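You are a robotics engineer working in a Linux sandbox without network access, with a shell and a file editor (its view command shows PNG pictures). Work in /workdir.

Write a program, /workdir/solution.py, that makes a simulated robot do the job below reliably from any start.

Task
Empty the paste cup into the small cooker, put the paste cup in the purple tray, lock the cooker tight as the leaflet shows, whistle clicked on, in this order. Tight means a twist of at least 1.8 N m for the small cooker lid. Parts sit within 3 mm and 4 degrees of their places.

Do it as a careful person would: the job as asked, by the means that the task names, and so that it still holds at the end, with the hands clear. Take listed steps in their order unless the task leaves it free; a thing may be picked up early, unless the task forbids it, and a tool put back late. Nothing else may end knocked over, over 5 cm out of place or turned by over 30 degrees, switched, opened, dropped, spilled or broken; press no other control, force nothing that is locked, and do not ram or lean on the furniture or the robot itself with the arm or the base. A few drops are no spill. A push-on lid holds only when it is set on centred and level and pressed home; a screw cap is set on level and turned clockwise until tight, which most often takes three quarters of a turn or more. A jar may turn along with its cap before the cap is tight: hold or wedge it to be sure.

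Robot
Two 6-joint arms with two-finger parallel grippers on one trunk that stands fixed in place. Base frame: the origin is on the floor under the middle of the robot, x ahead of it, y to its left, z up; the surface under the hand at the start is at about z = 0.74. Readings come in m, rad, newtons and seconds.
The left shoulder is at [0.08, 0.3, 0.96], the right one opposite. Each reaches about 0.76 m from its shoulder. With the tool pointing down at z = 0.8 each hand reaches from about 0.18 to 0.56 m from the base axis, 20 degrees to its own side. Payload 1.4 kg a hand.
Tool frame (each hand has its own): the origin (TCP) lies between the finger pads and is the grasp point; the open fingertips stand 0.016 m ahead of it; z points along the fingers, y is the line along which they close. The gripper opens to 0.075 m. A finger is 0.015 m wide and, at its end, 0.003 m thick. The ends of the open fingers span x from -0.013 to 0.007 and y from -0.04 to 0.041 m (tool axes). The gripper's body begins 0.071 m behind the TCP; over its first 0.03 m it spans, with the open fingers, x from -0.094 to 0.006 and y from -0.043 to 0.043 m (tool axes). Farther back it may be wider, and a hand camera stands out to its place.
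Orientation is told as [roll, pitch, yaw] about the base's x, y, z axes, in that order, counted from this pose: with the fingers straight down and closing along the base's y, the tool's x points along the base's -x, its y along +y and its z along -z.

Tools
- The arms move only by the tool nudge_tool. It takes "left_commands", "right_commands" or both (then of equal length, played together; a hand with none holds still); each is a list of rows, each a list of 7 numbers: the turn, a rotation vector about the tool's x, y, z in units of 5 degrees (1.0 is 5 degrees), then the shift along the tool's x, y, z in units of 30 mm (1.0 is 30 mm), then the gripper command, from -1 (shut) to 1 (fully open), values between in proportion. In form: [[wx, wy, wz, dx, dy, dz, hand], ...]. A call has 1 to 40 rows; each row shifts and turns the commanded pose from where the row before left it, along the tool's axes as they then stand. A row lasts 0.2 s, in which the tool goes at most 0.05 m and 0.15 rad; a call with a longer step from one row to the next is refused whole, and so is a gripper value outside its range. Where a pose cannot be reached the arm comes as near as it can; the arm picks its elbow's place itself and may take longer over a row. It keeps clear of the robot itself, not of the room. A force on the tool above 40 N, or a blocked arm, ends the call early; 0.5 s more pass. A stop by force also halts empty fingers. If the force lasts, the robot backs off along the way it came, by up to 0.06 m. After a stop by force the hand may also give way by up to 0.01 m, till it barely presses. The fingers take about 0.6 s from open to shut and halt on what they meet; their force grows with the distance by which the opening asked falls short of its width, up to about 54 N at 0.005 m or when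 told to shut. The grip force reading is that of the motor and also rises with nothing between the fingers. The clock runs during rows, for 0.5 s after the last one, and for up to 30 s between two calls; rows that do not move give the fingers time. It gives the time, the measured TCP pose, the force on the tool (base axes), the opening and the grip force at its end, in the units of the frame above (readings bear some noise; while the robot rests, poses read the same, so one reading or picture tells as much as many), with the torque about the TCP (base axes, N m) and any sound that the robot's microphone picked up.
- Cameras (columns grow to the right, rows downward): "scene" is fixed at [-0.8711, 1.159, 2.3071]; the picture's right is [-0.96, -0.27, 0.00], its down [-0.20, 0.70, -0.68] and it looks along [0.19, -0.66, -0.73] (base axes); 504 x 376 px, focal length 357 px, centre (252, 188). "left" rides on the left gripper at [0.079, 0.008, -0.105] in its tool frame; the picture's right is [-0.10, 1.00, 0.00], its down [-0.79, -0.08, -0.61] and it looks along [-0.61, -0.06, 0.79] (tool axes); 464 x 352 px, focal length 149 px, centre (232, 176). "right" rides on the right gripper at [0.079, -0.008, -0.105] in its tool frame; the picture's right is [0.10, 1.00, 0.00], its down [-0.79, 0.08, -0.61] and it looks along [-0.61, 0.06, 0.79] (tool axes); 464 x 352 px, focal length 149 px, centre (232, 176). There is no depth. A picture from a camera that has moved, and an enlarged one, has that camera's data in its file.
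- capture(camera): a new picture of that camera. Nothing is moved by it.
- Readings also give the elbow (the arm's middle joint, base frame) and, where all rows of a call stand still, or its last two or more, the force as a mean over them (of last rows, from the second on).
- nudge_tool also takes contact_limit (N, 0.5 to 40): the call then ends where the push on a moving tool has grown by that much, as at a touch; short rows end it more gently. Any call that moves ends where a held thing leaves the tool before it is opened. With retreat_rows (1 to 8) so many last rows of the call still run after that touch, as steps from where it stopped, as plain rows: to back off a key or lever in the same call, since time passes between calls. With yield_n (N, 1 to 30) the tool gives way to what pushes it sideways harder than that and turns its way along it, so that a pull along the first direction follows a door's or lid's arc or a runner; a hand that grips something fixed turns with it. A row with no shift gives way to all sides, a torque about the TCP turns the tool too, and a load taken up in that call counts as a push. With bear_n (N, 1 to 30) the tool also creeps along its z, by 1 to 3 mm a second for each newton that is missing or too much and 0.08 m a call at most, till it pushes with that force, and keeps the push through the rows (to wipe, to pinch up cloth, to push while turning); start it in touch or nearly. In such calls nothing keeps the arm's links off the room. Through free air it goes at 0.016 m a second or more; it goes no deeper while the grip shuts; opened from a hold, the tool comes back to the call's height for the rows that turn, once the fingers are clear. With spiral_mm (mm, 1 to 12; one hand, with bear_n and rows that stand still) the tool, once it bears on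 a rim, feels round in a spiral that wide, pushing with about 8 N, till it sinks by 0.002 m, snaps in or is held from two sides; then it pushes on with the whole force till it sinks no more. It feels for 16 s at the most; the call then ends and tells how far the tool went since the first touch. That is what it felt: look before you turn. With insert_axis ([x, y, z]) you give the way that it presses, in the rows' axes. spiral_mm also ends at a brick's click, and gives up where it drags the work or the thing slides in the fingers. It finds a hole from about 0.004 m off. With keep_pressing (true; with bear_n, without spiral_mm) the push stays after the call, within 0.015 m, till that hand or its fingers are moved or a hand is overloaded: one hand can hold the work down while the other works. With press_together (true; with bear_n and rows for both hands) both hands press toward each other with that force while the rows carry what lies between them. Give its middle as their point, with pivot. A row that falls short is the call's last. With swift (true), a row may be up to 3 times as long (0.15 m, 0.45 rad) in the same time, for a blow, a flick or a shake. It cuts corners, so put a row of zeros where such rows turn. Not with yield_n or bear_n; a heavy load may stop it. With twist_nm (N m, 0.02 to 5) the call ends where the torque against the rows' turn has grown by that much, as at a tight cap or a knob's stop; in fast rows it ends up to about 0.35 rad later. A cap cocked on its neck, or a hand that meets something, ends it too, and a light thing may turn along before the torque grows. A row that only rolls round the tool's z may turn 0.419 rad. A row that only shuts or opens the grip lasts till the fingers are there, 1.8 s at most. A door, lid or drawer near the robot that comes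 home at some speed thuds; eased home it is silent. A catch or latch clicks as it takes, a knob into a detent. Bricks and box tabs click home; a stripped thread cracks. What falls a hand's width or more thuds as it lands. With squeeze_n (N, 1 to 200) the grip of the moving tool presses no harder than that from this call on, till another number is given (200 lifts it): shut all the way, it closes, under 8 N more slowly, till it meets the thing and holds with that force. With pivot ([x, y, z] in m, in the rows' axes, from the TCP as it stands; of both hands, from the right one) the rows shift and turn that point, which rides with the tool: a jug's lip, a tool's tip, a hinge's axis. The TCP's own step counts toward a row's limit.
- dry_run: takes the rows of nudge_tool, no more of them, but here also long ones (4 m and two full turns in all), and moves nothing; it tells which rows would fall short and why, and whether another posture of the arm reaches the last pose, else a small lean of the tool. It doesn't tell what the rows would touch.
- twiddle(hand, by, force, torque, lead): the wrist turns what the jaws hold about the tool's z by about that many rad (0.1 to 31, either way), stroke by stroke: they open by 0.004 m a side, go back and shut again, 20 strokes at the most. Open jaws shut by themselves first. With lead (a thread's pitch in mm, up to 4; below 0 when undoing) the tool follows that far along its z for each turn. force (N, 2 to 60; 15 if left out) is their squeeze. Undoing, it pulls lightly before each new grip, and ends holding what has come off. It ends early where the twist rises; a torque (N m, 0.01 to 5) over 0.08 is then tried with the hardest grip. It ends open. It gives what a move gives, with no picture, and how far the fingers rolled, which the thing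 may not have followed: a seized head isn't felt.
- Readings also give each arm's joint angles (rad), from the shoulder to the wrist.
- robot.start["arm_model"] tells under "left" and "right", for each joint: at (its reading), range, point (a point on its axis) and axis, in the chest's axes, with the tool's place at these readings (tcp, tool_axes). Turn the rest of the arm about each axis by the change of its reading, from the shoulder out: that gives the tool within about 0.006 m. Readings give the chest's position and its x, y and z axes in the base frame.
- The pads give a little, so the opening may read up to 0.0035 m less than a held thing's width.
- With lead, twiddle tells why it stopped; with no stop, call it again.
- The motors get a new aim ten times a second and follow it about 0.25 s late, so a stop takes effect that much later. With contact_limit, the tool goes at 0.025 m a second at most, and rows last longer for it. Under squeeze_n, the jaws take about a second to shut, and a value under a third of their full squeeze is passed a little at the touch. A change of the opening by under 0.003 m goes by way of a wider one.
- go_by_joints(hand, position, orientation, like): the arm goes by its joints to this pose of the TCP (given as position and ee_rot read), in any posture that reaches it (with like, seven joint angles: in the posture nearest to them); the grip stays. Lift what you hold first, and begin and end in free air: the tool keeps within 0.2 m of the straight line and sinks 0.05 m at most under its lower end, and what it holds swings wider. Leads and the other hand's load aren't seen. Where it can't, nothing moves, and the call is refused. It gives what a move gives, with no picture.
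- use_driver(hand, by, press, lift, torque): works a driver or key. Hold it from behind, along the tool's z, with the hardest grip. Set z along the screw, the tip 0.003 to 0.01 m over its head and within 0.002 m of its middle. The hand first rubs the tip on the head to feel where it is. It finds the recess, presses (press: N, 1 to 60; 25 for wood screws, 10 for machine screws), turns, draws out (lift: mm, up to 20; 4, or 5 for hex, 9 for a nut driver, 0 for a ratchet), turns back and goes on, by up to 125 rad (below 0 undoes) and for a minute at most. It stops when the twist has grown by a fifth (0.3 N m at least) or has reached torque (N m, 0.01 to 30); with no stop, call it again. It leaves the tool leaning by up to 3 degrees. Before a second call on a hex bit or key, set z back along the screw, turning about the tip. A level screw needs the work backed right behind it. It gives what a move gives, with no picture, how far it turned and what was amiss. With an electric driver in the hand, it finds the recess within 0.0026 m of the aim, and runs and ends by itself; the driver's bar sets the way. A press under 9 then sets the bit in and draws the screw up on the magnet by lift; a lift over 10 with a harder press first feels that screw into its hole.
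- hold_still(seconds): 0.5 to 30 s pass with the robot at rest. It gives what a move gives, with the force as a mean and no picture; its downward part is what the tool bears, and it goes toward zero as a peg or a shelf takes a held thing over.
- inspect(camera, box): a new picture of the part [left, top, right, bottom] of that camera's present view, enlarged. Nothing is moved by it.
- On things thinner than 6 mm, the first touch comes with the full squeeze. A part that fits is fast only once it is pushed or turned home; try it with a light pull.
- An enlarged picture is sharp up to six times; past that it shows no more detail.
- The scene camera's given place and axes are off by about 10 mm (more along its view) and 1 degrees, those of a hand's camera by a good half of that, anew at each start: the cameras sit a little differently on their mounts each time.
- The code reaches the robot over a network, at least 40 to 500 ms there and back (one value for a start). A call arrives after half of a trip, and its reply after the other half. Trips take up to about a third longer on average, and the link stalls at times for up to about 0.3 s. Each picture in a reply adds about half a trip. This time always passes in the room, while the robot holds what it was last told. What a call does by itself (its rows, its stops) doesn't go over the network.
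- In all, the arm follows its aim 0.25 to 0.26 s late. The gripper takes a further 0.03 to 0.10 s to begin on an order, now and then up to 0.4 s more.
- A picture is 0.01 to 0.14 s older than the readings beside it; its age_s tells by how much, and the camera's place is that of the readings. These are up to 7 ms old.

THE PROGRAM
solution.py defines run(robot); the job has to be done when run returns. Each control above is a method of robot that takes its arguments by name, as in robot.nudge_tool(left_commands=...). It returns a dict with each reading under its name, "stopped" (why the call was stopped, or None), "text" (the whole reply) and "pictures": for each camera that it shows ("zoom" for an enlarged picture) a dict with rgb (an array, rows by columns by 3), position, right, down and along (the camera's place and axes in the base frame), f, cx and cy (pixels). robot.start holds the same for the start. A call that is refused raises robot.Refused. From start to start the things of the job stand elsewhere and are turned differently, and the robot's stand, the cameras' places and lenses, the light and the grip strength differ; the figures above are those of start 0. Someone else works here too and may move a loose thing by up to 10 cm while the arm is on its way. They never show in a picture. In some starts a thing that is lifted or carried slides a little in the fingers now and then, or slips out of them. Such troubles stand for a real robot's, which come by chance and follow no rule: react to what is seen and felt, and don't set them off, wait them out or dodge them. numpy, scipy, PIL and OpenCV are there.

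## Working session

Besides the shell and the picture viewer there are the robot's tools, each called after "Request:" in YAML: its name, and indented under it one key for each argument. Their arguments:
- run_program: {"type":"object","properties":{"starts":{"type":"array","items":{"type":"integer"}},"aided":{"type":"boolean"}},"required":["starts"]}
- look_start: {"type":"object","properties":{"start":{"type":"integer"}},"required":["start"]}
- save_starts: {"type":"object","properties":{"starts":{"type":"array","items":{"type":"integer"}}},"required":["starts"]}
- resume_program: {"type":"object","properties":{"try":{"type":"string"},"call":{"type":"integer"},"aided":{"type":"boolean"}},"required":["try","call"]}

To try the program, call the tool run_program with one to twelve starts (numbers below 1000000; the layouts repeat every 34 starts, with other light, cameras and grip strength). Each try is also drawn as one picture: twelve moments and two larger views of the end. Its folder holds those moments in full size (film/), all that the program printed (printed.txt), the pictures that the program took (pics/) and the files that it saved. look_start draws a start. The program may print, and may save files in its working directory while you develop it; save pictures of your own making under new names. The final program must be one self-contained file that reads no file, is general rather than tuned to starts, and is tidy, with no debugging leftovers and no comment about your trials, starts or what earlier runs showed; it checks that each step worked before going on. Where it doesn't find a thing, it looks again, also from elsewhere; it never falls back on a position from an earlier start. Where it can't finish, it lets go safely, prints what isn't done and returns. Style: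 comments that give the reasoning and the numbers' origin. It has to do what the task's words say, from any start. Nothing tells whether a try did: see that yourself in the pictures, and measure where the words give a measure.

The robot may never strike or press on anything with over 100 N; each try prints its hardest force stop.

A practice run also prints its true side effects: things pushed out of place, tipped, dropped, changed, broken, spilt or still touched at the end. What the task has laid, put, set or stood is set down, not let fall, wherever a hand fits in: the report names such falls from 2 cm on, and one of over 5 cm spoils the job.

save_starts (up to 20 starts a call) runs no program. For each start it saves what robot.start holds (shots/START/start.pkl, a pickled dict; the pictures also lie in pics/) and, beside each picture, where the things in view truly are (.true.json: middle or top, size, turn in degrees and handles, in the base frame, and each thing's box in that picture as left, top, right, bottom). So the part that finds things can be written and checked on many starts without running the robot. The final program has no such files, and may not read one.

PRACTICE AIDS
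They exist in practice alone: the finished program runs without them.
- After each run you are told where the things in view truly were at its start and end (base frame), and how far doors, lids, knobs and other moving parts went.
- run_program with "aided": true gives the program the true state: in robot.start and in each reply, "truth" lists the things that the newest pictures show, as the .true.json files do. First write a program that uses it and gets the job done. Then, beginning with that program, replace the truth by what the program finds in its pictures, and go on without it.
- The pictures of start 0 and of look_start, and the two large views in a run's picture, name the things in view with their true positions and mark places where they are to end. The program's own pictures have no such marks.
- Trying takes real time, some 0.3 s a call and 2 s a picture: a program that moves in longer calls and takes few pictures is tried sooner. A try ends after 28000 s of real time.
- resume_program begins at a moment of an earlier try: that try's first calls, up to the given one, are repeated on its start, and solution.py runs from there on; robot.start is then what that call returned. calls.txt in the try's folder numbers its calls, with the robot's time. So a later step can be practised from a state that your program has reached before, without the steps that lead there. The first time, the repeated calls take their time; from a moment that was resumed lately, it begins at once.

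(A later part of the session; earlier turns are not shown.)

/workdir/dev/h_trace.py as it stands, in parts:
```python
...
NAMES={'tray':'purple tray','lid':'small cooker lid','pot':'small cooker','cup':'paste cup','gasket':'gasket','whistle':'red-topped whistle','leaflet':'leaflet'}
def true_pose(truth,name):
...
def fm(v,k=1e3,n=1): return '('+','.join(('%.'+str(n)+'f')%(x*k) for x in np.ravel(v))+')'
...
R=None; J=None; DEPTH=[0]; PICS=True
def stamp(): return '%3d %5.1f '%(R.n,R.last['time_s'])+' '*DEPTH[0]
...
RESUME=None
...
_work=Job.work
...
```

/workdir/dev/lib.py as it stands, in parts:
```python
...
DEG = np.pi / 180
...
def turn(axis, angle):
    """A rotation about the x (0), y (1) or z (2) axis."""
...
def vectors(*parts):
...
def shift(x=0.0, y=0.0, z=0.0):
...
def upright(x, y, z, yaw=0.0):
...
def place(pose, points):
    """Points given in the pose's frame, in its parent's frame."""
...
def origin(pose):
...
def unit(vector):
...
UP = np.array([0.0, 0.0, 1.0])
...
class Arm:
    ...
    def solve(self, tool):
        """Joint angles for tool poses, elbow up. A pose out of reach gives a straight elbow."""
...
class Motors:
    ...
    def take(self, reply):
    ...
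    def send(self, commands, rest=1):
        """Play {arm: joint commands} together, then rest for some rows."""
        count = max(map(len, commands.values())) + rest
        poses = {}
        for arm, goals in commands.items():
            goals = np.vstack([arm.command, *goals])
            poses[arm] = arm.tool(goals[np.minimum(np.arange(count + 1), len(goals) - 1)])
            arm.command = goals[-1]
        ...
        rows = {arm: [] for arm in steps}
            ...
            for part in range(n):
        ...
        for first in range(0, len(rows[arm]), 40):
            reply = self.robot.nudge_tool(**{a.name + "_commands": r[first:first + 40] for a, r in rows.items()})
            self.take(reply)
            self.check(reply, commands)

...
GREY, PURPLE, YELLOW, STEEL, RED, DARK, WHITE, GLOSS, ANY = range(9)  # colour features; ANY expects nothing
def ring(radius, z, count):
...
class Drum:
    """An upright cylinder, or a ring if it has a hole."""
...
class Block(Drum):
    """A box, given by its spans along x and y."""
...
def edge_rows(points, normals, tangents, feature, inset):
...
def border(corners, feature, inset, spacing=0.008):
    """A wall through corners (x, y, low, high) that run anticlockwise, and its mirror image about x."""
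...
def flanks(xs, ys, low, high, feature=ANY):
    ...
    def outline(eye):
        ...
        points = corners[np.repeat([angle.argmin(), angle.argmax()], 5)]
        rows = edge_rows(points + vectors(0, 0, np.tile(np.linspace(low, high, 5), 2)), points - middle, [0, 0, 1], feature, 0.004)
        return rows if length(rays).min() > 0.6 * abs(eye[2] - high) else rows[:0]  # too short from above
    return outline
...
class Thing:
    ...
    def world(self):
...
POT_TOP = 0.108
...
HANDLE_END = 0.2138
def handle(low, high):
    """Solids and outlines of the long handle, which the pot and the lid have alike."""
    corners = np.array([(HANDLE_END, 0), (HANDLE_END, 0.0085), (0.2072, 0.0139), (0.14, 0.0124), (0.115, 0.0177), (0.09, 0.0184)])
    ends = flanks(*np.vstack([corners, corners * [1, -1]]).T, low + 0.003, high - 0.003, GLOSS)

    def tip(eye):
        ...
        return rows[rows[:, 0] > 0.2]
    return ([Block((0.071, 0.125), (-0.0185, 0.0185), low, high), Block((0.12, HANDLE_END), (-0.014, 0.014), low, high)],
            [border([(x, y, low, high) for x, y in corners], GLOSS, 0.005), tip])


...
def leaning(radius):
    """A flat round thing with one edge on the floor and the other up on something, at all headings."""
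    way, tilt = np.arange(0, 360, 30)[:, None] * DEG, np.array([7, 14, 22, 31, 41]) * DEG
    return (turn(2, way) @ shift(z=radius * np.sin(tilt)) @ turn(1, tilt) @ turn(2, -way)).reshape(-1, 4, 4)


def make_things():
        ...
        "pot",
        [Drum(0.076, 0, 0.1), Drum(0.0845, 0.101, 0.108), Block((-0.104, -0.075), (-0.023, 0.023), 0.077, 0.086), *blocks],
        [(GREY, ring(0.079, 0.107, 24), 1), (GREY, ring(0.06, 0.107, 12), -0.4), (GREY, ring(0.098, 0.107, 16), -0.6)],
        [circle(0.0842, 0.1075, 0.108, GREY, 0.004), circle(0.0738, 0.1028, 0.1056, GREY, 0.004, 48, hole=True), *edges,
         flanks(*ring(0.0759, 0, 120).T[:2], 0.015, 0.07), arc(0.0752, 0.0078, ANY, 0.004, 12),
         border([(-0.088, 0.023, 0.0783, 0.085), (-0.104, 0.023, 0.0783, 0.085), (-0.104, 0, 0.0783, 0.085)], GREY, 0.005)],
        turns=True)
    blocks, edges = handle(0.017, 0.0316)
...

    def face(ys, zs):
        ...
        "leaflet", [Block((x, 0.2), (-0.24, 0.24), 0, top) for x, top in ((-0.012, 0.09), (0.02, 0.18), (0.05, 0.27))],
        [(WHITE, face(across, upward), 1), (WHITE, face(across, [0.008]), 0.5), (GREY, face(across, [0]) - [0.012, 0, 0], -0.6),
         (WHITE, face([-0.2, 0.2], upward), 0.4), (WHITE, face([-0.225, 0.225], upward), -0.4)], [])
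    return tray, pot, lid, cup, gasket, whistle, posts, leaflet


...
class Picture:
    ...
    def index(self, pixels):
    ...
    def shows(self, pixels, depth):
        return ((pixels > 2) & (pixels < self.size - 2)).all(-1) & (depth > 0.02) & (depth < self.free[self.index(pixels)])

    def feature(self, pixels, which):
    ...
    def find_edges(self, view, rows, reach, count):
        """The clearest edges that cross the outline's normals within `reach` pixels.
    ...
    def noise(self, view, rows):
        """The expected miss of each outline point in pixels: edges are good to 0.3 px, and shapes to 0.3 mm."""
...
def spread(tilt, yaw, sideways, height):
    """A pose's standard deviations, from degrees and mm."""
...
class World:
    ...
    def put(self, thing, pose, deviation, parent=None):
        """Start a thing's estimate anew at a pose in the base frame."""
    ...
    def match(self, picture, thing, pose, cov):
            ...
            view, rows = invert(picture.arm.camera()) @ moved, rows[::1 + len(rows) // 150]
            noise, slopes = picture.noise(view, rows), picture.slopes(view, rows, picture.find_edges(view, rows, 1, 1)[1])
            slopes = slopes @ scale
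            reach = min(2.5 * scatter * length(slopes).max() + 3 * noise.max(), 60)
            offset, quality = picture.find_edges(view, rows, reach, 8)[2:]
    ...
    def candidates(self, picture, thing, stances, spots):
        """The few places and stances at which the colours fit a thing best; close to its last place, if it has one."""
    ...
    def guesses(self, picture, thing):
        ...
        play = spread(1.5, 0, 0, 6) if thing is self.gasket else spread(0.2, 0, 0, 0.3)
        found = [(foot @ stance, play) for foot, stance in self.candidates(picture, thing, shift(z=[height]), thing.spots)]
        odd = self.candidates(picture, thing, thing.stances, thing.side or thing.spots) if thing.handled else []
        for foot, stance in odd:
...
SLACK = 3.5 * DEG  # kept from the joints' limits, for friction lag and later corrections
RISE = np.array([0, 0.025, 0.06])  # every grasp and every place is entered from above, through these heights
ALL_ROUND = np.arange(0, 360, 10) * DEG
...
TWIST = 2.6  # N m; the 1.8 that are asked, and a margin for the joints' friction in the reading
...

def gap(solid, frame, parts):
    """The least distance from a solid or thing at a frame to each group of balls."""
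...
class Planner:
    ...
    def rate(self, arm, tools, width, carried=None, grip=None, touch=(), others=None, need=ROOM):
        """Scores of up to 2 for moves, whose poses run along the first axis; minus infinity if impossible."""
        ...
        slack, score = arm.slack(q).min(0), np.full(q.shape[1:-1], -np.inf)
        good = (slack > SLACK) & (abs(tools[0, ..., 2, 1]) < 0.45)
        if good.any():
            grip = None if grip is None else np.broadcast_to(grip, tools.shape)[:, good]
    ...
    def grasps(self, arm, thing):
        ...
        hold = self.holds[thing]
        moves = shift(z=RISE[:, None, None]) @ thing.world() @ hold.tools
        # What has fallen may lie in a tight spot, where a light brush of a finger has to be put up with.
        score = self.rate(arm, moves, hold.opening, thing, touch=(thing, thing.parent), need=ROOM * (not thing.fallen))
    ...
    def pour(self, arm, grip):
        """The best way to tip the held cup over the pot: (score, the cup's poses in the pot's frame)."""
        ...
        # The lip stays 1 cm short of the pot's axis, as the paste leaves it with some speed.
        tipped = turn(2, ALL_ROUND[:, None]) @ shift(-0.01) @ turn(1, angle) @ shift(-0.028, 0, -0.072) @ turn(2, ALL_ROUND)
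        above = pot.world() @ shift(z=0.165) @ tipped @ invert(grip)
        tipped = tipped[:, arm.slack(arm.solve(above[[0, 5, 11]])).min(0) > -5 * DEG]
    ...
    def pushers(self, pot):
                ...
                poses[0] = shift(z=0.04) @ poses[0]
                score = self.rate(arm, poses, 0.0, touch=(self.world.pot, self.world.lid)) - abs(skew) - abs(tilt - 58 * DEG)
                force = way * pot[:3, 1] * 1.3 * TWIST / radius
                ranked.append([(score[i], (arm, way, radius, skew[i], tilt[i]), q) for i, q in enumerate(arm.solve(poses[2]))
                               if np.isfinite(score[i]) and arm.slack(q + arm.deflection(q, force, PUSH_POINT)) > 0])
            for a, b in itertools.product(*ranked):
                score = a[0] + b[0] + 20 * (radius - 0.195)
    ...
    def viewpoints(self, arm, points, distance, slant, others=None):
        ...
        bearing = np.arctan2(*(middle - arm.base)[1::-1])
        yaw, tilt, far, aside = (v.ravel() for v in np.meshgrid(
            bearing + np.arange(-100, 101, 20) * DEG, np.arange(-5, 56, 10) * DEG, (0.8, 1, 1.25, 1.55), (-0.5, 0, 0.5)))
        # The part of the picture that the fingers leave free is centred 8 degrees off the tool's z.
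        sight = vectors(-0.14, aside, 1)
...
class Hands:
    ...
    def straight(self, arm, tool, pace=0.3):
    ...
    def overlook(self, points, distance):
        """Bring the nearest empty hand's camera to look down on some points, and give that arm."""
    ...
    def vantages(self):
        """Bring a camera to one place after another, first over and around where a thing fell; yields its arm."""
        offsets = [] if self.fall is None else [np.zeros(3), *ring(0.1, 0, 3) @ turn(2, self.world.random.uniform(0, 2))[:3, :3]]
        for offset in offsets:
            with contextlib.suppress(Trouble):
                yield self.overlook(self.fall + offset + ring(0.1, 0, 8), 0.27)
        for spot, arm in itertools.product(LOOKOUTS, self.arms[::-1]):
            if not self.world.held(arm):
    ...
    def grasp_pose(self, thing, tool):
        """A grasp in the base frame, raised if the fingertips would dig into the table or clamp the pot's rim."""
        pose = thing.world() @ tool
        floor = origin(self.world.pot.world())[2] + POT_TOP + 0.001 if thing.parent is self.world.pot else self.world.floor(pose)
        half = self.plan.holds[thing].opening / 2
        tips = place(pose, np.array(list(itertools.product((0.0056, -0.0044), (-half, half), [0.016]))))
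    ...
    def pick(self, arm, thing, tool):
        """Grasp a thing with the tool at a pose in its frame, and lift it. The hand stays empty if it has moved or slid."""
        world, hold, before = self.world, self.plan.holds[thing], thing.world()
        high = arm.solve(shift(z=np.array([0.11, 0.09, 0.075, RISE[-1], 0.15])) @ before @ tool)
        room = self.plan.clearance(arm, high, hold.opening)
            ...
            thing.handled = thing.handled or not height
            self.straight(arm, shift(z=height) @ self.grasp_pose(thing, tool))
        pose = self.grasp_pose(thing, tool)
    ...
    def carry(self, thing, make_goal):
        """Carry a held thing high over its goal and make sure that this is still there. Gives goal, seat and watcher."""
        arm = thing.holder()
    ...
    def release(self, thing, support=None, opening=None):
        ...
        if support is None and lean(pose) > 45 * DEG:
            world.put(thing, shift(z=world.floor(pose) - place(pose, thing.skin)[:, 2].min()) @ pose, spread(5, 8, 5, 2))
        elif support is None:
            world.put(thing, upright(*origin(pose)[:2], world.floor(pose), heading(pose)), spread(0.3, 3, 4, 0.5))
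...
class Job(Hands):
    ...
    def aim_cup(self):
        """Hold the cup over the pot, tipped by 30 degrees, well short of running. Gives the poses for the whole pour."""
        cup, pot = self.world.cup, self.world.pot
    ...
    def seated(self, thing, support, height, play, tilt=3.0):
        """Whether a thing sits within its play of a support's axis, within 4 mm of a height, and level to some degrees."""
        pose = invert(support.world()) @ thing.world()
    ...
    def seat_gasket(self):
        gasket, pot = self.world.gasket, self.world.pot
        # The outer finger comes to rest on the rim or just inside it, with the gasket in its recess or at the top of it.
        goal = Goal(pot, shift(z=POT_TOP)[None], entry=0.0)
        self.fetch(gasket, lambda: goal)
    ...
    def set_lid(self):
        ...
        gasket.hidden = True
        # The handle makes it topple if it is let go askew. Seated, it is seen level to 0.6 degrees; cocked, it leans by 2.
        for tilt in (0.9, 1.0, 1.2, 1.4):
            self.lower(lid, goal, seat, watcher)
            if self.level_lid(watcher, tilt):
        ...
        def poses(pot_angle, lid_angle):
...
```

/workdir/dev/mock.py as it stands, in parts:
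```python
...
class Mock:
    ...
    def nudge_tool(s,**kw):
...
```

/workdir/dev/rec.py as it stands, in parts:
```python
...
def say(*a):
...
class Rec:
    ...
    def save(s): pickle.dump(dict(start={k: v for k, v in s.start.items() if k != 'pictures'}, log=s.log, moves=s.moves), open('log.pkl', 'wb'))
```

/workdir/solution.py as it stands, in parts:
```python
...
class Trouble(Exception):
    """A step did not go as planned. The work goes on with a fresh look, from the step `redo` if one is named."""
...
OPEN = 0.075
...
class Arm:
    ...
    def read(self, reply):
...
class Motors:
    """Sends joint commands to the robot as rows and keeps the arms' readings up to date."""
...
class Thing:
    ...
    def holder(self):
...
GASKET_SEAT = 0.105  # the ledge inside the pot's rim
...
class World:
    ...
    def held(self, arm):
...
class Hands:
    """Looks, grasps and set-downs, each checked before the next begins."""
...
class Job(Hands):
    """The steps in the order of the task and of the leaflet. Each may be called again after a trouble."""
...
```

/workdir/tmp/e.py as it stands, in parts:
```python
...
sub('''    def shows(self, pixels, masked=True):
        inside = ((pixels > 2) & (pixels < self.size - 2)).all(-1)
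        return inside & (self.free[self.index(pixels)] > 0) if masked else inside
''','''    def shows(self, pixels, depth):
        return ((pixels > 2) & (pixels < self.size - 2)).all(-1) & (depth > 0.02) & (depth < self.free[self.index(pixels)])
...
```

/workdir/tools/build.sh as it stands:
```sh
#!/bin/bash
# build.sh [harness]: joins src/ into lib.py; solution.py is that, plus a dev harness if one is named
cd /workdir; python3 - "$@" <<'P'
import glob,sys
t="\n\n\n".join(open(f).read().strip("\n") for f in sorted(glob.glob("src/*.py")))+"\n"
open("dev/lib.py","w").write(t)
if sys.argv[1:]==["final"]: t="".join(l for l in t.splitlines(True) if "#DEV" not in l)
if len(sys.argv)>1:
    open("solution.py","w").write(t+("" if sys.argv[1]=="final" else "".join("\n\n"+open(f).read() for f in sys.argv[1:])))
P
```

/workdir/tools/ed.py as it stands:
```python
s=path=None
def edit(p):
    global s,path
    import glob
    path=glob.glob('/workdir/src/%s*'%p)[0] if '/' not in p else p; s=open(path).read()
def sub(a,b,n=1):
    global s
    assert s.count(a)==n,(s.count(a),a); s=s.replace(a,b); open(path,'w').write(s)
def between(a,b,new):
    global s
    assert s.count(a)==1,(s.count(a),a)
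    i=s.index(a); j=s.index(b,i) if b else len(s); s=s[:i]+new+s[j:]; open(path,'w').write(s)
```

```bash
cd /workdir; cat dev/mock.py; cat tools/mock.sh; ls dev tools; df -h . | tail -1
```

```text
"kinematic mock: python3 dev/mock.py [-v] [-d] starts"
import sys; sys.path[:0]=['/workdir/dev']
from lay import *
import traceback, io, contextlib
DROP=next((a[2:] for a in sys.argv if a[:2]=='-x'),None)
low=lambda t:place(t.world(),t.skin)[:,2].min() if lean(t.world())>.7 else origin(t.world())[2]
BLANK=np.zeros((352,464,3),np.uint8)
WHISTLE_SEAT=.037
class Mock:
    class Refused(Exception): pass
    def __init__(s,n,disturb):
        s.M,s.W,s.P=layout(n%34); s.start=s.M.robot.start; s.t=0; s.n=0; s.pics=0; s.rng=np.random.default_rng(n); s.cpu=time.process_time(); s.notes=[]; s.T={t.name:t for t in s.W.things}
        for a in s.M.arms: a.cmd=a.tool(); a.frozen=False
        s.victim=s.T[s.rng.choice(['cup','pot','gasket','lid','whistle'])] if disturb else None; s.drop=s.T[DROP] if DROP else None; s.fall=s.rng.integers(1,25); s.snapped=False; s.poured=False; s.worst={}
    def support(s,t):
        W=s.W; p=t.world(); rel=lambda b: length((origin(p)-origin(b.world()))[:2])
        if t is W.gasket and rel(W.pot)<0.02: return W.pot,TABLE+POT_TOP
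        if t is W.lid and rel(W.pot)<0.02: return W.pot,TABLE+LID_SEAT+0.009*(rel(W.pot)>0.0045)
        if t is W.whistle and rel(W.lid)<0.01: return W.lid,origin(W.lid.world())[2]+WHISTLE_SEAT+0.0095*(rel(W.lid)>0.004)
        return None,W.floor(p)
    def disturb(s,a):
        v=s.victim
        if v is None or v.parent is not None or s.t<12 or length(origin(a.tool())-origin(v.world()))>0.2: return
        for _ in range(200):
            d=s.rng.uniform(-.1,.1,2); p=shift(*d)@v.pose@turn(2,s.rng.uniform(-.3,.3))
            if .04<length(d)<.1 and s.P.room_at(v,p[None])[0]>0.01 and s.W.floor(p)==s.W.floor(v.pose) and p[0,3]<s.W.area[1][0]+0.02:
                v.pose=p; s.notes.append('moved %s t%.0f'%(v.name,s.t)); break
        s.victim=None
    def nudge_tool(s,**kw):
        if s.n>260: raise TimeoutError
        W=s.W; text=''; stopped=None; rows={a:kw[a.name+'_commands'] for a in s.M.arms if a.name+'_commands' in kw}; n=len(next(iter(rows.values()))); assert 1<=n<=40
        for i in range(n):
            for a,r in rows.items():
                r=np.array(r[i]); assert length(r[:3])*5*DEG<=.15 and length(r[3:6])*.03<=.05 and abs(r[6])<=1
                a.cmd=a.cmd@small_move(np.r_[r[:3]*5*DEG,r[3:6]*.03]); c=a.solve(a.cmd); held=W.held(a)
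                if a.slack(c)<-.01*DEG: s.notes.append('limit %s call %d'%(a.name,s.n+1))
                a.force,a.point=(held.weight*UP,place(held.pose,held.centre)[0]) if held else (np.zeros(3),np.zeros(3))
                lead=c-a.sag(a.q)-a.q; q=np.where(abs(lead)>LAG*1.2,c-a.sag(a.q)-np.sign(lead)*LAG*s.rng.uniform(.8,1.2,6),a.q); old=a.q; a.q=q; a.frozen=False
                if held and held is s.drop and (s.poured or held is not W.cup) and low(held)>TABLE+.04 and (held is not W.cup or lean(held.world())<.1):
                    s.fall-=1
                    if s.fall<0:
                        for _ in range(500):
                            p=upright(*(origin(held.world())[:2]+s.rng.normal(size=2)*.06),TABLE,s.rng.uniform(0,7)); p[2,3]=W.floor(p); p=p@shift(-.02,0,.014 if held is W.whistle else .0247)@turn(1,np.pi/2)
                            if s.P.room_at(held,p[None])[0]>0.002 and gap(W.tray,W.tray.world(),balls(place(p,held.skin),0.))>0: break
                        held.pose,held.parent=p,None; s.notes.append('fell(%.2f,%.2f,%d)'%(*origin(p)[:2],np.arctan2(p[1,2],p[0,2])/DEG)); s.drop=held=None; stopped='left the tool'
                if held:
                    down=getattr(a,'down',None)
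                    if down and low(held)<down[0]+.001:
                        ang=heading(a.cmd@invert(down[2])); b=shift(*origin(a.tool(down[1])@held.pose))
                        a.q=a.solve(b@turn(2,ang*(abs(ang)>3*DEG))@invert(b)@a.tool(down[1]))
                    else:
                        sup,z=s.support(held); a.down=None
                        if z>low(held) and origin(a.tool()-a.tool(old))[2]<0:
                            a.q=a.q+SHOULDER*(z-low(held))/a.jacobian(a.q,origin(held.pose))[2,1]; a.down=(z,a.q,a.cmd)
                            pass
                    if held is W.whistle and length(origin(held.world()-W.lid.world())[:2])<.004 and origin(held.world()-W.lid.world())[2]<.041 and not s.snapped: s.snapped=True; text+='heard: snap'
                    if held is W.cup and lean(held.world())>100*DEG: s.poured=True
                a.lastc=c
                if a.width<.001 and W.lid.parent is W.pot:
                    tip=place(invert(W.pot.world())@a.tool(),PUSH_POINT[None])[0]
                    was=place(invert(W.pot.world())@a.tool(old),PUSH_POINT[None])[0]
                    if was[0]>.1 and (was[2]<.095 and tip[1]>-.014 and was[1]<0 or .1<was[2]<.13 and tip[1]<.014 and was[1]>0): a.q=old; a.frozen=True; tip=was
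                    if .1<tip[2]<.13 and tip[1]>0 and tip[0]>.1: W.lid.pose=upright(0,0,LID_SEAT,min(heading(W.lid.pose),max(0,np.arctan2(tip[1]-.014,tip[0])-.1*a.frozen)))
                o=(r[6]+1)/2*OPEN
                if held and o>s.P.holds[held].width+.003:
                    sup,z=s.support(held); p=held.world(); off=low(held)-z
                    if off>.003: s.notes.append('%s fell %.0f'%(held.name,off*1e3))
                    p=shift(z=-off)@p if lean(p)>.7 else upright(*origin(p)[:2],z-.003*(held is W.gasket and sup is W.pot),heading(p)); held.parent=sup; held.pose=p if sup is None else invert(sup.world())@p
                    if sup: s.notes.append('%s%.1f'%(held.name[0],length(held.pose[:2,3])*1e3)+('/%.1f'%(heading(held.pose)/DEG) if held.turns else ''))
                    else: s.notes.append(held.name[0].upper()+'_'*int(lean(p)>.7)+'%d'%s.n)
                    held=None; a.down=False
                if held is W.lid and getattr(a,'down',None) and s.support(held)[0]: p=held.world(); held.pose=invert(a.tool())@upright(*origin(p)[:3],heading(p))
                if not held and o==0 and a.width>.002:
                    for t,h in s.P.holds.items():
                        if length(origin(t.world()@h.tools)-origin(a.tool())).min()<.011 and not t.holder(): t.pose=invert(a.tool())@t.world(); t.parent=a; held=t; z=invert(t.pose); k=np.degrees(np.arctan2(-z[2,0],-z[2,2])); s.notes+=['%s@%d'%(t.name[0],k)]*int(bool(t.side) and not 20<k<60)
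                a.width=s.P.holds[held].width if held else o
                s.disturb(a)
                if i%2==0:
                    oth=s.P.other(a); tch=[t for t in W.things if t.name not in('tray','leaflet','posts')]
                    near=[t for t in tch if length(origin(t.world())-origin(a.tool()))<t.size+.03]
                    room=s.P.clearance(a,a.q,a.width,held,None,touch=near,others=s.P.bulk(oth,oth.q))
                    if room<0 and not (a.width<.001 and oth.width<.001 and room>-.012): s.worst[s.n+1]=min(room,s.worst.get(s.n+1,0))
            if stopped:
                for a in rows: a.cmd=a.tool()
                break
        s.t+=.2*n+.8; s.n+=1; r={'stopped':stopped,'text':text,'time_s':s.time()}
        for a in s.M.arms:
            T=a.tool(); k=a.name+'_'
            r.update({k+'position':origin(T),k+'ee_rot':Rotation.from_matrix((T@DOWN)[:3,:3]).as_euler('xyz'),k+'width':a.width,k+'wrist_torque':[0,0,2.5*a.frozen],k+'contact_force':[0,0,0]})
        return r
    def time(s): return s.t+time.process_time()-s.cpu
    def capture(s,camera,box=None):
        s.n+=1; s.pics+=1; s.t+=.8; L=s.start['pictures'][camera]; k=1 if box is None else 464/(box[2]-box[0]); b=box or [0,0]
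        return {'text':'','pictures':{camera:dict(rgb=BLANK,f=L['f']*k,cx=(L['cx']-b[0])*k,cy=(L['cy']-b[1])*k)}}
    inspect=capture
def adopt(W,pic,t):
    T=MOCK.T[t.name]; p=T.world()@shift(*MOCK.rng.normal(size=3)*[.0003,.0003,0])
    if not t.turns and t.pose is not None and lean(invert(p)@t.world())<.5: p=p@turn(2,heading(invert(p)@t.world()))
    elif t.side and lean(p)>.7: p=p@turn(2,np.arctan2(-p[2,1],-p[2,0]))
    if t.pose is None: t.parent=None
    t.pose=np.eye(4); t.pose=invert(t.world())@p; return True
def track(W,pic,t,slack,drops=()):
    T=MOCK.T[t.name].world(); rows,share=W.visible(pic,t,t.world())
    return share>.2 and len(rows)>=14 and lean(invert(T)@t.world())<.5 and length(origin(T)-origin(t.world()))<.004+3*max([x[3] for x in slack],default=-1) and adopt(W,pic,t)
def detect(W,pic,t):
    T=MOCK.T[t.name].world(); eye=origin(pic.arm.camera())
    if not t.edges: return adopt(W,pic,t)
    rows,share=W.visible(pic,t,T); t.fallen|=bool(lean(T)>1)
    return length(origin(T)-eye)<1.6*(eye[2]-TABLE) and share>.55 and (not t.turns or (rows[:,0]>.095).sum()>14) and adopt(W,pic,t)
def squeeze(J,roles,poses):
    MOCK.W.lid.pose=upright(0,0,LID_SEAT,0); J.motors.follow({a:J.plan.line(a,t) for a,t in poses(0,0).items()},.15,touch=True); MOCK.t+=25; return np.zeros(2),2.7
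def place_leaflet(W,pics): W.leaflet.pose=MOCK.T['leaflet'].world()
World.place_leaflet=place_leaflet; Job.squeeze=squeeze; World.track=track; World.detect=detect; World.calibrate=lambda W,a:True
V='-v' in sys.argv
if V:
    G=dict(vars(lib)); src=open('/workdir/dev/h_trace.py').read().split('#CUT')[0]
    lib.PUSH_FORCE=0
    class RR: truth={}; fresh=[]; n=property(lambda s:MOCK.n); last=property(lambda s:{'time_s':MOCK.time()})
    G.update(say=print); exec(src,G); G['R']=RR(); G['PICS']=False
if __name__=='__main__':
  for n in [int(a) for a in sys.argv[1:] if a[0]!='-'] or range(34):
    MOCK=Mock(n,'-d' in sys.argv); out=io.StringIO()
    try:
        with contextlib.redirect_stdout(sys.stdout if V else out): lib.run(MOCK)
    except Exception: print(traceback.format_exc()[-900:])
    print(n,'t%.0f c%d p%d'%(MOCK.time(),MOCK.n,MOCK.pics),' '.join(dict.fromkeys(MOCK.notes)),dict(list({k:round(v*1e3) for k,v in MOCK.worst.items()}.items())[:5]) or '','|',out.getvalue().replace('\n',' ').replace('Trouble: ','').replace('All steps are done.','OK')[:420],flush=True)
#!/bin/bash
# mock.sh [-d]: all layouts on two cores
cd /workdir; export OMP_NUM_THREADS=1 OPENBLAS_NUM_THREADS=1
python3 dev/mock.py $1 $(seq ${2:-0} 2 $((${2:-0}+33))) > tmp/mockA.txt 2>&1 & python3 dev/mock.py $1 $(seq $((${2:-0}+1)) 2 $((${2:-0}+33))) > tmp/mockB.txt 2>&1; wait; sort -n tmp/mockA.txt tmp/mockB.txt > tmp/mock.txt
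dev:
__pycache__
arm0.py
ba.py
bench.py
dv.py
h_collect.py
h_fric.py
h_kin.py
h_probe.py
h_shape.py
h_trace.py
kin.py
lay.py
lib.py
mock.py
rec.py
replay.py
rig.py
summary.py
t_angle.py
t_gasket.py
t_guard.py
t_leaf.py
t_lying.py
t_lying2.py
t_moved.py
t_plan_lying.py
t_route.py
vis.py
x.py
x_guard.py
x_guard2.py

tools:
around.sh
bench.sh
build.sh
ed.py
last.sh
log.sh
mock.sh
mont.py
tab.py
tab2.py
/dev/vda        252G  6.0G   76G   8% /
```

```bash
cd /workdir; awk 'length>120 && !/#DEV/ {print FILENAME":"FNR": "length}' src/*.py; sed -n '/LOST whistle/,+28p' runs/038_start16/say.txt | cut -c1-170; sed -n '/LOST lid/,+25p' runs/038_start15/say.txt | cut -c1-170
```

```text
src/30_things.py:98: 131
src/30_things.py:168: 130
src/30_things.py:174: 121
src/30_things.py:205: 123
src/30_things.py:209: 124
src/30_things.py:258: 128
src/40_vision.py:46: 123
src/40_vision.py:241: 122
src/40_vision.py:385: 123
src/50_plan.py:205: 124
src/50_plan.py:240: 125
src/50_plan.py:242: 125
src/50_plan.py:332: 121
src/60_hands.py:106: 129
src/60_hands.py:164: 129
src/60_hands.py:170: 124
src/60_hands.py:224: 121
src/60_hands.py:287: 121
src/70_job.py:22: 121
src/70_job.py:84: 123
src/70_job.py:90: 121
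src/70_job.py:130: 123
217 525.3 LOST whistle (0.562,-0.056,0.901)
217 525.3 recover  
218 527.0  travel l (0.300,0.476,1.074) t18 miss(-0.5,0.8,0.5,0.5,-0.2,-0.4)
219 528.5  jaws l 75 -> 74.7
220 533.0  travel r (0.306,-0.471,1.081) t20 miss(2.0,-0.5,0.4,-0.3,0.0,1.0)
221 534.6  jaws r 75 -> 75.2
221 534.6  search 
222 538.8   travel r (0.431,-0.076,0.948) t14 miss(-0.5,1.3,-3.1,1.2,0.2,-1.0)
223 538.8   + r tray s0.3 at(0.5001,0.1640,0.7400)y0.8 l0.3 err(1.1,1.0,0.0)y-0.2 1.00/1.11 !2
223 538.8   + r lid s0.8 at(0.5548,-0.1202,0.8378)y175.4 l0.2 err(2.5,1.3,0.8)y0.4 0.87/0.63 0.91/0.62 !1
223 538.8    detect whistle True 0.28,0.48,0 0.57,0.54,93 0.44,0.50,93 0.34,0.46,93 0.37,0.48,93 l93
223 538.8   + r whistle s0.8 at(0.5764,0.0211,0.7583) l92.7 tilt90 mid(1.6,1.8,-0.5) 0.92/0.54 !0
223 538.8   + r pot s0.5 at(0.5547,-0.1207,0.7399)y173.4 l0.2 err(3.0,-0.1,-0.1)y-0.6 0.77/0.12 0.96/1.01 !2
223 538.8  look_at whistle
224 546.7   travel r (0.299,-0.475,1.074) t19 miss(0.6,-0.7,2.2,-0.9,-0.3,1.3)
225 552.5   travel l (0.463,0.038,0.856) t4 miss(-0.7,-1.3,0.1,0.2,-0.8,0.3)
226 552.5   + l tray s0.5 at(0.5002,0.1637,0.7401)y0.8 l0.3 err(1.2,0.7,0.1)y-0.2 1.00/1.17 !0
226 552.5   + l lid s0.3 at(0.5546,-0.1203,0.8380)y175.4 l0.3 err(2.3,1.1,1.0)y0.4 0.83/0.63 !3
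226 552.5   + l whistle s1.0 at(0.5759,0.0203,0.7595) l90.2 tilt90 mid(0.9,1.1,1.4) 0.88/0.71 !5
226 552.5   MISS l pot s0.4 at(0.5550,-0.1208,0.7399)y173.4 l0.3 err(3.3,-0.1,-0.1)y-0.6 0.85/0.09 1.00/1.04 !1
227 552.5   detect whistle True 0.26,0.48,0 0.71,0.74,93 0.57,0.69,93 0.23,0.60,93 0.46,0.74,93 l89
227 552.5  look_at lid
228 559.6   travel r (0.437,-0.159,1.086) t25 miss(-0.4,0.3,-1.2,0.4,0.3,-1.2)
229 559.6   + r tray s0.3 at(0.4999,0.1643,0.7401)y0.8 l0.2 err(0.9,1.3,0.1)y-0.2 0.96/1.15 !2
229 559.6   + r lid s0.9 at(0.5544,-0.1199,0.8379)y175.5 l0.3 err(2.2,1.5,0.9)y0.5 0.99/0.67 0.71/0.62 !2
229 559.6   + r whistle s0.5 at(0.5758,0.0206,0.7585) l89.3 tilt90 mid(0.9,1.4,0.7) 0.48/0.23 !0
229 559.6   + r pot s0.4 at(0.5547,-0.1206,0.7399)y173.6 l0.3 err(3.0,0.0,-0.1)y-0.4 0.94/1.04 !0
229 559.6 click_whistle
229 559.6  pick left whistle 
121 340.1 LOST lid (0.557,-0.033,0.838)
121 340.1 recover  
122 342.9  straight r to(0.455,-0.044,0.935) miss(-1.3,-4.2,4.3) rot(0.2,0.2,-0.1)
123 346.7  travel l (0.301,0.479,1.081) t20 miss(-0.2,0.1,-0.3,0.1,0.3,-1.6)
124 348.4  jaws l 75 -> 74.7
125 352.8  travel r (0.295,-0.478,1.074) t18 miss(-0.5,-0.4,1.7,0.0,0.5,-0.6)
126 354.6  jaws r 75 -> 75.2
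126 354.6  search 
127 360.8   travel r (0.419,-0.066,0.875) t4 miss(0.3,-0.2,-0.3,0.4,0.1,0.1)
128 360.8   + r tray s0.6 at(0.4854,0.3541,0.7402)y156.8 l0.3 err(0.4,3.1,0.2)y-0.2 0.96/1.12 !2
128 360.8   + r pot s0.3 at(0.5585,-0.0317,0.7397)y150.3 l0.1 err(2.7,3.3,-0.3)y0.3 0.60/0.67 1.00/1.21 !4
128 360.8    detect lid False 0.13,0.25,0 0.10,0.16,0 0.20,0.42,31 0.22,0.17,31 0.23,0.28,31
128 360.8   + r cup s1.0 at(0.4699,0.4727,0.7436) l0.1 err(0.9,2.7,-0.4) 0.95/0.36 !1
128 360.8   + r whistle s0.9 at(0.5747,0.4073,0.7440) l0.2 err(0.7,2.3,-0.0) 0.89/0.86 !2
129 375.5   travel r (0.444,-0.097,1.011) t15 miss(-0.3,-0.2,-0.8,0.1,0.2,-0.5)
130 375.5   + r tray s0.9 at(0.4860,0.3537,0.7401)y156.8 l0.2 err(1.0,2.7,0.1)y-0.2 1.00/1.16 !0
130 375.5   + r pot s0.7 at(0.5585,-0.0318,0.7398)y150.4 l0.1 err(2.8,3.2,-0.2)y0.4 0.65/0.55 0.98/0.90 !3
130 375.5    detect lid False 0.17,0.24,0 0.13,0.29,0 0.28,0.44,22 0.16,0.31,22 0.30,0.52,41
130 375.5   + r cup s1.0 at(0.4697,0.4656,0.7434) l0.5 err(0.7,-4.4,-0.6) 0.95/0.30 !3
130 375.5   + r whistle s0.9 at(0.5745,0.4073,0.7440) l0.2 err(0.5,2.3,-0.0) 0.87/0.17 !1
131 396.0   travel l (0.442,0.160,0.932) t5 miss(0.1,0.8,-0.9,-0.8,-0.0,0.8)
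132 396.0   + l tray s0.7 at(0.4859,0.3537,0.7401)y156.6 l0.2 err(0.9,2.7,0.1)y-0.4 1.00/1.25 !2
132 396.0   + l pot s0.4 at(0.5585,-0.0320,0.7398)y150.1 l0.1 err(2.8,3.0,-0.2)y0.1 0.81/0.69 0.87/1.18 !3
132 396.0    detect lid False 0.12,0.26,0 0.05,0.14,0 0.45,0.47,31 0.41,0.39,31 0.28,0.06,41
132 396.0   + l cup s0.9 at(0.4697,0.4669,0.7433) l0.5 err(0.7,-3.1,-0.7) 0.51/0.23 !2
132 396.0   + l whistle s0.9 at(0.5747,0.4066,0.7440) l0.2 err(0.7,1.6,-0.0) 0.91/0.37 !3
```

```bash
cd /workdir; PYTHONPATH=tools python3 - <<'P'
from ed import *
edit('30')
sub('''        rows = edge_rows(points + vectors(0, 0, np.tile(np.linspace(low, high, 5), 2)), points - middle, [0, 0, 1], feature, 0.004)
''','''        heights = vectors(0, 0, np.tile(np.linspace(low, high, 5), 2))
        rows = edge_rows(points + heights, points - middle, [0, 0, 1], feature, 0.004)
''')
sub('''    corners = np.array([(HANDLE_END, 0), (HANDLE_END, 0.0085), (0.2072, 0.0139), (0.14, 0.0124), (0.115, 0.0177), (0.09, 0.0184)])
''','''    corners = np.array([(HANDLE_END, 0), (HANDLE_END, 0.0085), (0.2072, 0.0139), (0.14, 0.0124), (0.115, 0.0177),
                        (0.09, 0.0184)])
''')
sub('''    return ([Block((0.071, 0.125), (-0.0185, 0.0185), low, high), Block((0.12, HANDLE_END), (-0.014, 0.014), low, high)],
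            [border([(x, y, low, high) for x, y in corners], GLOSS, 0.005), tip])
''','''    root, grip = Block((0.071, 0.125), (-0.0185, 0.0185), low, high), Block((0.12, HANDLE_END), (-0.014, 0.014), low, high)
    return [root, grip], [border([(x, y, low, high) for x, y in corners], GLOSS, 0.005), tip]
'''.replace('''root, grip = Block((0.071, 0.125), (-0.0185, 0.0185), low, high), Block(''','''root = Block((0.071, 0.125), (-0.0185, 0.0185), low, high)
    grip = Block('''))
sub('''        [Drum(0.076, 0, 0.1), Drum(0.0845, 0.101, 0.108), Block((-0.104, -0.075), (-0.023, 0.023), 0.077, 0.086), *blocks],
''','''        [Drum(0.076, 0, 0.1), Drum(0.0845, 0.101, 0.108), Block((-0.104, -0.075), (-0.023, 0.023), 0.077, 0.086),
         *blocks],
''')
sub('''         border([(-0.088, 0.023, 0.0783, 0.085), (-0.104, 0.023, 0.0783, 0.085), (-0.104, 0, 0.0783, 0.085)], GREY, 0.005)],
''','''         border([(x, y, 0.0783, 0.085) for x, y in ((-0.088, 0.023), (-0.104, 0.023), (-0.104, 0))], GREY, 0.005)],
''')
sub('''        [(WHITE, face(across, upward), 1), (WHITE, face(across, [0.008]), 0.5), (GREY, face(across, [0]) - [0.012, 0, 0], -0.6),
''','''        [(WHITE, face(across, upward), 1), (WHITE, face(across, [0.008]), 0.5),
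         (GREY, face(across, [0]) - [0.012, 0, 0], -0.6),
''')
sub('np.array([7, 14, 22, 31, 41])','np.array([7, 14, 22, 31, 40, 49])')
edit('40')
sub('''        return ((pixels > 2) & (pixels < self.size - 2)).all(-1) & (depth > 0.02) & (depth < self.free[self.index(pixels)])
''','''        inside = ((pixels > 2) & (pixels < self.size - 2)).all(-1)
        return inside & (depth > 0.02) & (depth < self.free[self.index(pixels)])
''')
sub('''            noise, slopes = picture.noise(view, rows), picture.slopes(view, rows, picture.find_edges(view, rows, 1, 1)[1])
            slopes = slopes @ scale
''','''            noise, normal = picture.noise(view, rows), picture.find_edges(view, rows, 1, 1)[1]
            slopes = picture.slopes(view, rows, normal) @ scale
''')
sub('''        found = [(foot @ stance, play) for foot, stance in self.candidates(picture, thing, shift(z=[height]), thing.spots)]
''','''        level = self.candidates(picture, thing, shift(z=[height]), thing.spots)
        found = [(foot @ stance, play) for foot, stance in level]
''')
edit('50')
sub('''        tipped = turn(2, ALL_ROUND[:, None]) @ shift(-0.01) @ turn(1, angle) @ shift(-0.028, 0, -0.072) @ turn(2, ALL_ROUND)
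''','''        lip = turn(2, ALL_ROUND[:, None]) @ shift(-0.01) @ turn(1, angle)
        tipped = lip @ shift(-0.028, 0, -0.072) @ turn(2, ALL_ROUND)
''')
sub('''                score = self.rate(arm, poses, 0.0, touch=(self.world.pot, self.world.lid)) - abs(skew) - abs(tilt - 58 * DEG)
                force = way * pot[:3, 1] * 1.3 * TWIST / radius
                ranked.append([(score[i], (arm, way, radius, skew[i], tilt[i]), q) for i, q in enumerate(arm.solve(poses[2]))
''','''                score = self.rate(arm, poses, 0.0, touch=(self.world.pot, self.world.lid))
                score -= abs(skew) + abs(tilt - 58 * DEG)
                force, postures = way * pot[:3, 1] * 1.3 * TWIST / radius, arm.solve(poses[2])
                ranked.append([(score[i], (arm, way, radius, skew[i], tilt[i]), q) for i, q in enumerate(postures)
''')
sub('''        yaw, tilt, far, aside = (v.ravel() for v in np.meshgrid(
            bearing + np.arange(-100, 101, 20) * DEG, np.arange(-5, 56, 10) * DEG, (0.8, 1, 1.25, 1.55), (-0.5, 0, 0.5)))
''','''        yaws, tilts = bearing + np.arange(-100, 101, 20) * DEG, np.arange(-5, 56, 10) * DEG
        yaw, tilt, far, aside = (v.ravel() for v in np.meshgrid(yaws, tilts, (0.8, 1, 1.25, 1.55), (-0.5, 0, 0.5)))
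''')
# tilted jaws for a leaning lid
sub('''def gap(solid, frame, parts):''','''def backed(tools, distance):
    """Tool poses drawn back upward, yet square to the jaws, so that these stay astride what lies between them."""
    jaws = tools[..., :3, 1]
    return shift(*np.moveaxis(np.asarray(distance)[..., None] * unit(UP - jaws * jaws[..., 2:]), -1, 0)) @ tools


def gap(solid, frame, parts):''')
sub('''        good = (slack > SLACK) & (abs(tools[0, ..., 2, 1]) < 0.45)
''','''        # The jaws may slant by 27 degrees, but a leaning lid has to be taken as its handle lies.
        good = (slack > SLACK) & ((abs(tools[0, ..., 2, 1]) < 0.45) | (carried is self.world.lid))
''')
sub('''        moves = shift(z=RISE[:, None, None]) @ thing.world() @ hold.tools
''','''        moves = backed(thing.world() @ hold.tools, RISE[:, None, None])
''')
edit('60')
sub('''        offsets = [] if self.fall is None else [np.zeros(3), *ring(0.1, 0, 3) @ turn(2, self.world.random.uniform(0, 2))[:3, :3]]
        for offset in offsets:
            with contextlib.suppress(Trouble):
                yield self.overlook(self.fall + offset + ring(0.1, 0, 8), 0.27)
''','''        if self.fall is not None:
            for middle in [self.fall, *place(upright(*self.fall, self.world.random.uniform(0, 2)), ring(0.1, 0, 3))]:
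                with contextlib.suppress(Trouble):
                    yield self.overlook(middle + ring(0.1, 0, 8), 0.27)
''')
sub('''        pose = thing.world() @ tool
        floor = origin(self.world.pot.world())[2] + POT_TOP + 0.001 if thing.parent is self.world.pot else self.world.floor(pose)
''','''        pose, pot = thing.world() @ tool, self.world.pot
        floor = origin(pot.world())[2] + POT_TOP + 0.001 if thing.parent is pot else self.world.floor(pose)
''')
sub('''        """Grasp a thing with the tool at a pose in its frame, and lift it. The hand stays empty if it has moved or slid."""
''','''        """Grasp a thing with the tool at a pose in its frame and lift it. The hand stays empty if it moves or slides."""
'''.replace("Grasp a thing with the tool at a pose in its frame and lift it.","Grasp a thing, the tool at a pose in its frame, and lift it."))
sub('''arm.solve(shift(z=np.array([0.11, 0.09, 0.075, RISE[-1], 0.15])) @ before @ tool)''','''arm.solve(backed(before @ tool, [0.11, 0.09, 0.075, RISE[-1], 0.15]))''')
sub('''self.straight(arm, shift(z=height) @ self.grasp_pose(thing, tool))''','''self.straight(arm, backed(self.grasp_pose(thing, tool), height))''')
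sub('''"""Carry a held thing high over its goal and make sure that this is still there. Gives goal, seat and watcher."""''','''"""Carry a held thing high over its goal and see that this is still there. Gives goal, seat and watcher."""''')
sub('''            world.put(thing, shift(z=world.floor(pose) - place(pose, thing.skin)[:, 2].min()) @ pose, spread(5, 8, 5, 2))
''','''            lowest = place(pose, thing.skin)[:, 2].min()
            world.put(thing, shift(z=world.floor(pose) - lowest) @ pose, spread(5, 8, 5, 2))
''')
edit('70')
sub('''"""Hold the cup over the pot, tipped by 30 degrees, well short of running. Gives the poses for the whole pour."""''','''"""Hold the cup over the pot, tipped by 30 degrees, well short of running. Gives the poses of the pour."""''')
sub('''"""Whether a thing sits within its play of a support's axis, within 4 mm of a height, and level to some degrees."""''','''"""Whether a thing is within its play of a support's axis, within 4 mm of a height, and level to a tilt."""''')
sub('''        # The outer finger comes to rest on the rim or just inside it, with the gasket in its recess or at the top of it.
''','''        # The outer finger comes to rest on the rim or just inside it, with the gasket in its recess or just over it.
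''')
sub('''        # The handle makes it topple if it is let go askew. Seated, it is seen level to 0.6 degrees; cocked, it leans by 2.
        for tilt in (0.9, 1.0, 1.2, 1.4):
''','''        # Let go askew, it would topple. The camera tells its tilt to a degree; cocked on the rim, it leans by 2.
        for tilt in (1.1, 1.2, 1.3, 1.4):
''')
edit('20')
sub('''            reply = self.robot.nudge_tool(**{a.name + "_commands": r[first:first + 40] for a, r in rows.items()})
            self.take(reply)
''','''            reply = self.robot.nudge_tool(**{a.name + "_commands": r[first:first + 40] for a, r in rows.items()})
            self.take(reply)
''')
P
awk 'length>120 && !/#DEV/ {print FILENAME":"FNR": "length}' src/*.py; tools/build.sh; OMP_NUM_THREADS=1 python3 dev/mock.py 1 4
```

```text
1 t447 c171 p58 C33 C55 g2.2 L100 l3.3/25.2 w1.5  | OK 
4 t351 c136 p50 C32 g1.1 l2.4/26.7 w1.8  | OK 
```

```bash
cd /workdir; cat > dev/x_drop.py <<'P'
# ---- dev: practise the recovery from drops (the jaws are opened on purpose)
import os
START=int(os.path.basename(os.getcwd()).split('start')[-1]) if 'start' in os.path.basename(os.getcwd()) else None
RNG=None; PLAN={}; CARRY=[False]
def drop(arm,how):
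    t=J.world.held(arm); PLAN.pop(t.name); say(stamp()+'DROP',t.name,how,fm(origin(t.world()),1,3),'rel pot',fm(origin(t.world()-J.world.pot.world()),1,3))
    J.motors.jaws(arm,min(arm.width+.009,OPEN)); J.motors.jaws(arm,0.0); raise Trouble('dropped')
def due(arm,stage):
    t=J.world.held(arm); return t is not None and PLAN.get(t.name)==stage
_follow=Motors.follow
def follow(self,paths,*a,**k):
    for arm,path in paths.items():
        if CARRY[0] and due(arm,'travel') and len(path)>3:
            f=RNG.uniform(.35,.95); _follow(self,{arm:path[:int(len(path)*f)+1]},*a,**k); drop(arm,'travel %.2f'%f)
    return _follow(self,paths,*a,**k)
Motors.follow=follow
_carry=Hands.carry
def carry(self,thing,g):
    CARRY[0]=True
    try: r=_carry(self,thing,g)
    finally: CARRY[0]=False
    if due(thing.holder(),'high'): drop(thing.holder(),'high')
    return r
Hands.carry=carry
_sink=Motors.sink
def sink(self,arm,*a):
    if due(arm,'hover'): drop(arm,'hover')
    return _sink(self,arm,*a)
Motors.sink=sink
_vant=Hands.vantages
Hands.vantages=lambda self:itertools.islice(_vant(self),5 if self.world.area is not None else 99)
def tell(name):
    t=R.truth.get(NAMES[name]); p=true_pose(R.truth,'pot')
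    say(stamp()+'TRUTH',name,t and (t['centre'],'tilt',t['tilt'],'yaw',t['yaw'],t['foot_top_z']),'pot',fm(origin(p),1,3))
def work(self,steps):
    global LIMIT,RNG,RESUME
    if len(steps)==1: return _work(self,steps)
    by={s[0].__name__:s for s in steps}; W=self.world
    _work(self,[by['survey']]); RNG=np.random.default_rng(int(abs(origin(W.pot.world())[1])*1e7))
    PLAN.update({n:RNG.choice(s) for n,s in (('gasket',['travel','high','high']),('lid',['travel','high','travel','high','hover']),('whistle',['travel','high','hover']))}); say('PLAN',PLAN)
    for step,name in (('seat_gasket','gasket'),('set_lid','lid'),('click_whistle','whistle')):
        LIMIT=3
        try: ok=not _work(self,[by[step]])
        except SystemExit: ok=False
        tell(name); say('RESULT',name,ok); R.save()
        if not ok:
            t=getattr(W,name)
            if t.holder() or name=='lid' and t.pose is None: break
            if name=='gasket':
                W.put(t,W.pot.world()@shift(z=GASKET_SEAT),spread(1,1,1,1),W.pot); t.edges=[]
    return []
Job.work=work
P
tools/build.sh dev/rec.py dev/h_trace.py dev/x_drop.py; python3 -c "import ast;ast.parse(open('/workdir/solution.py').read())"
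```

```text
(no output)
```

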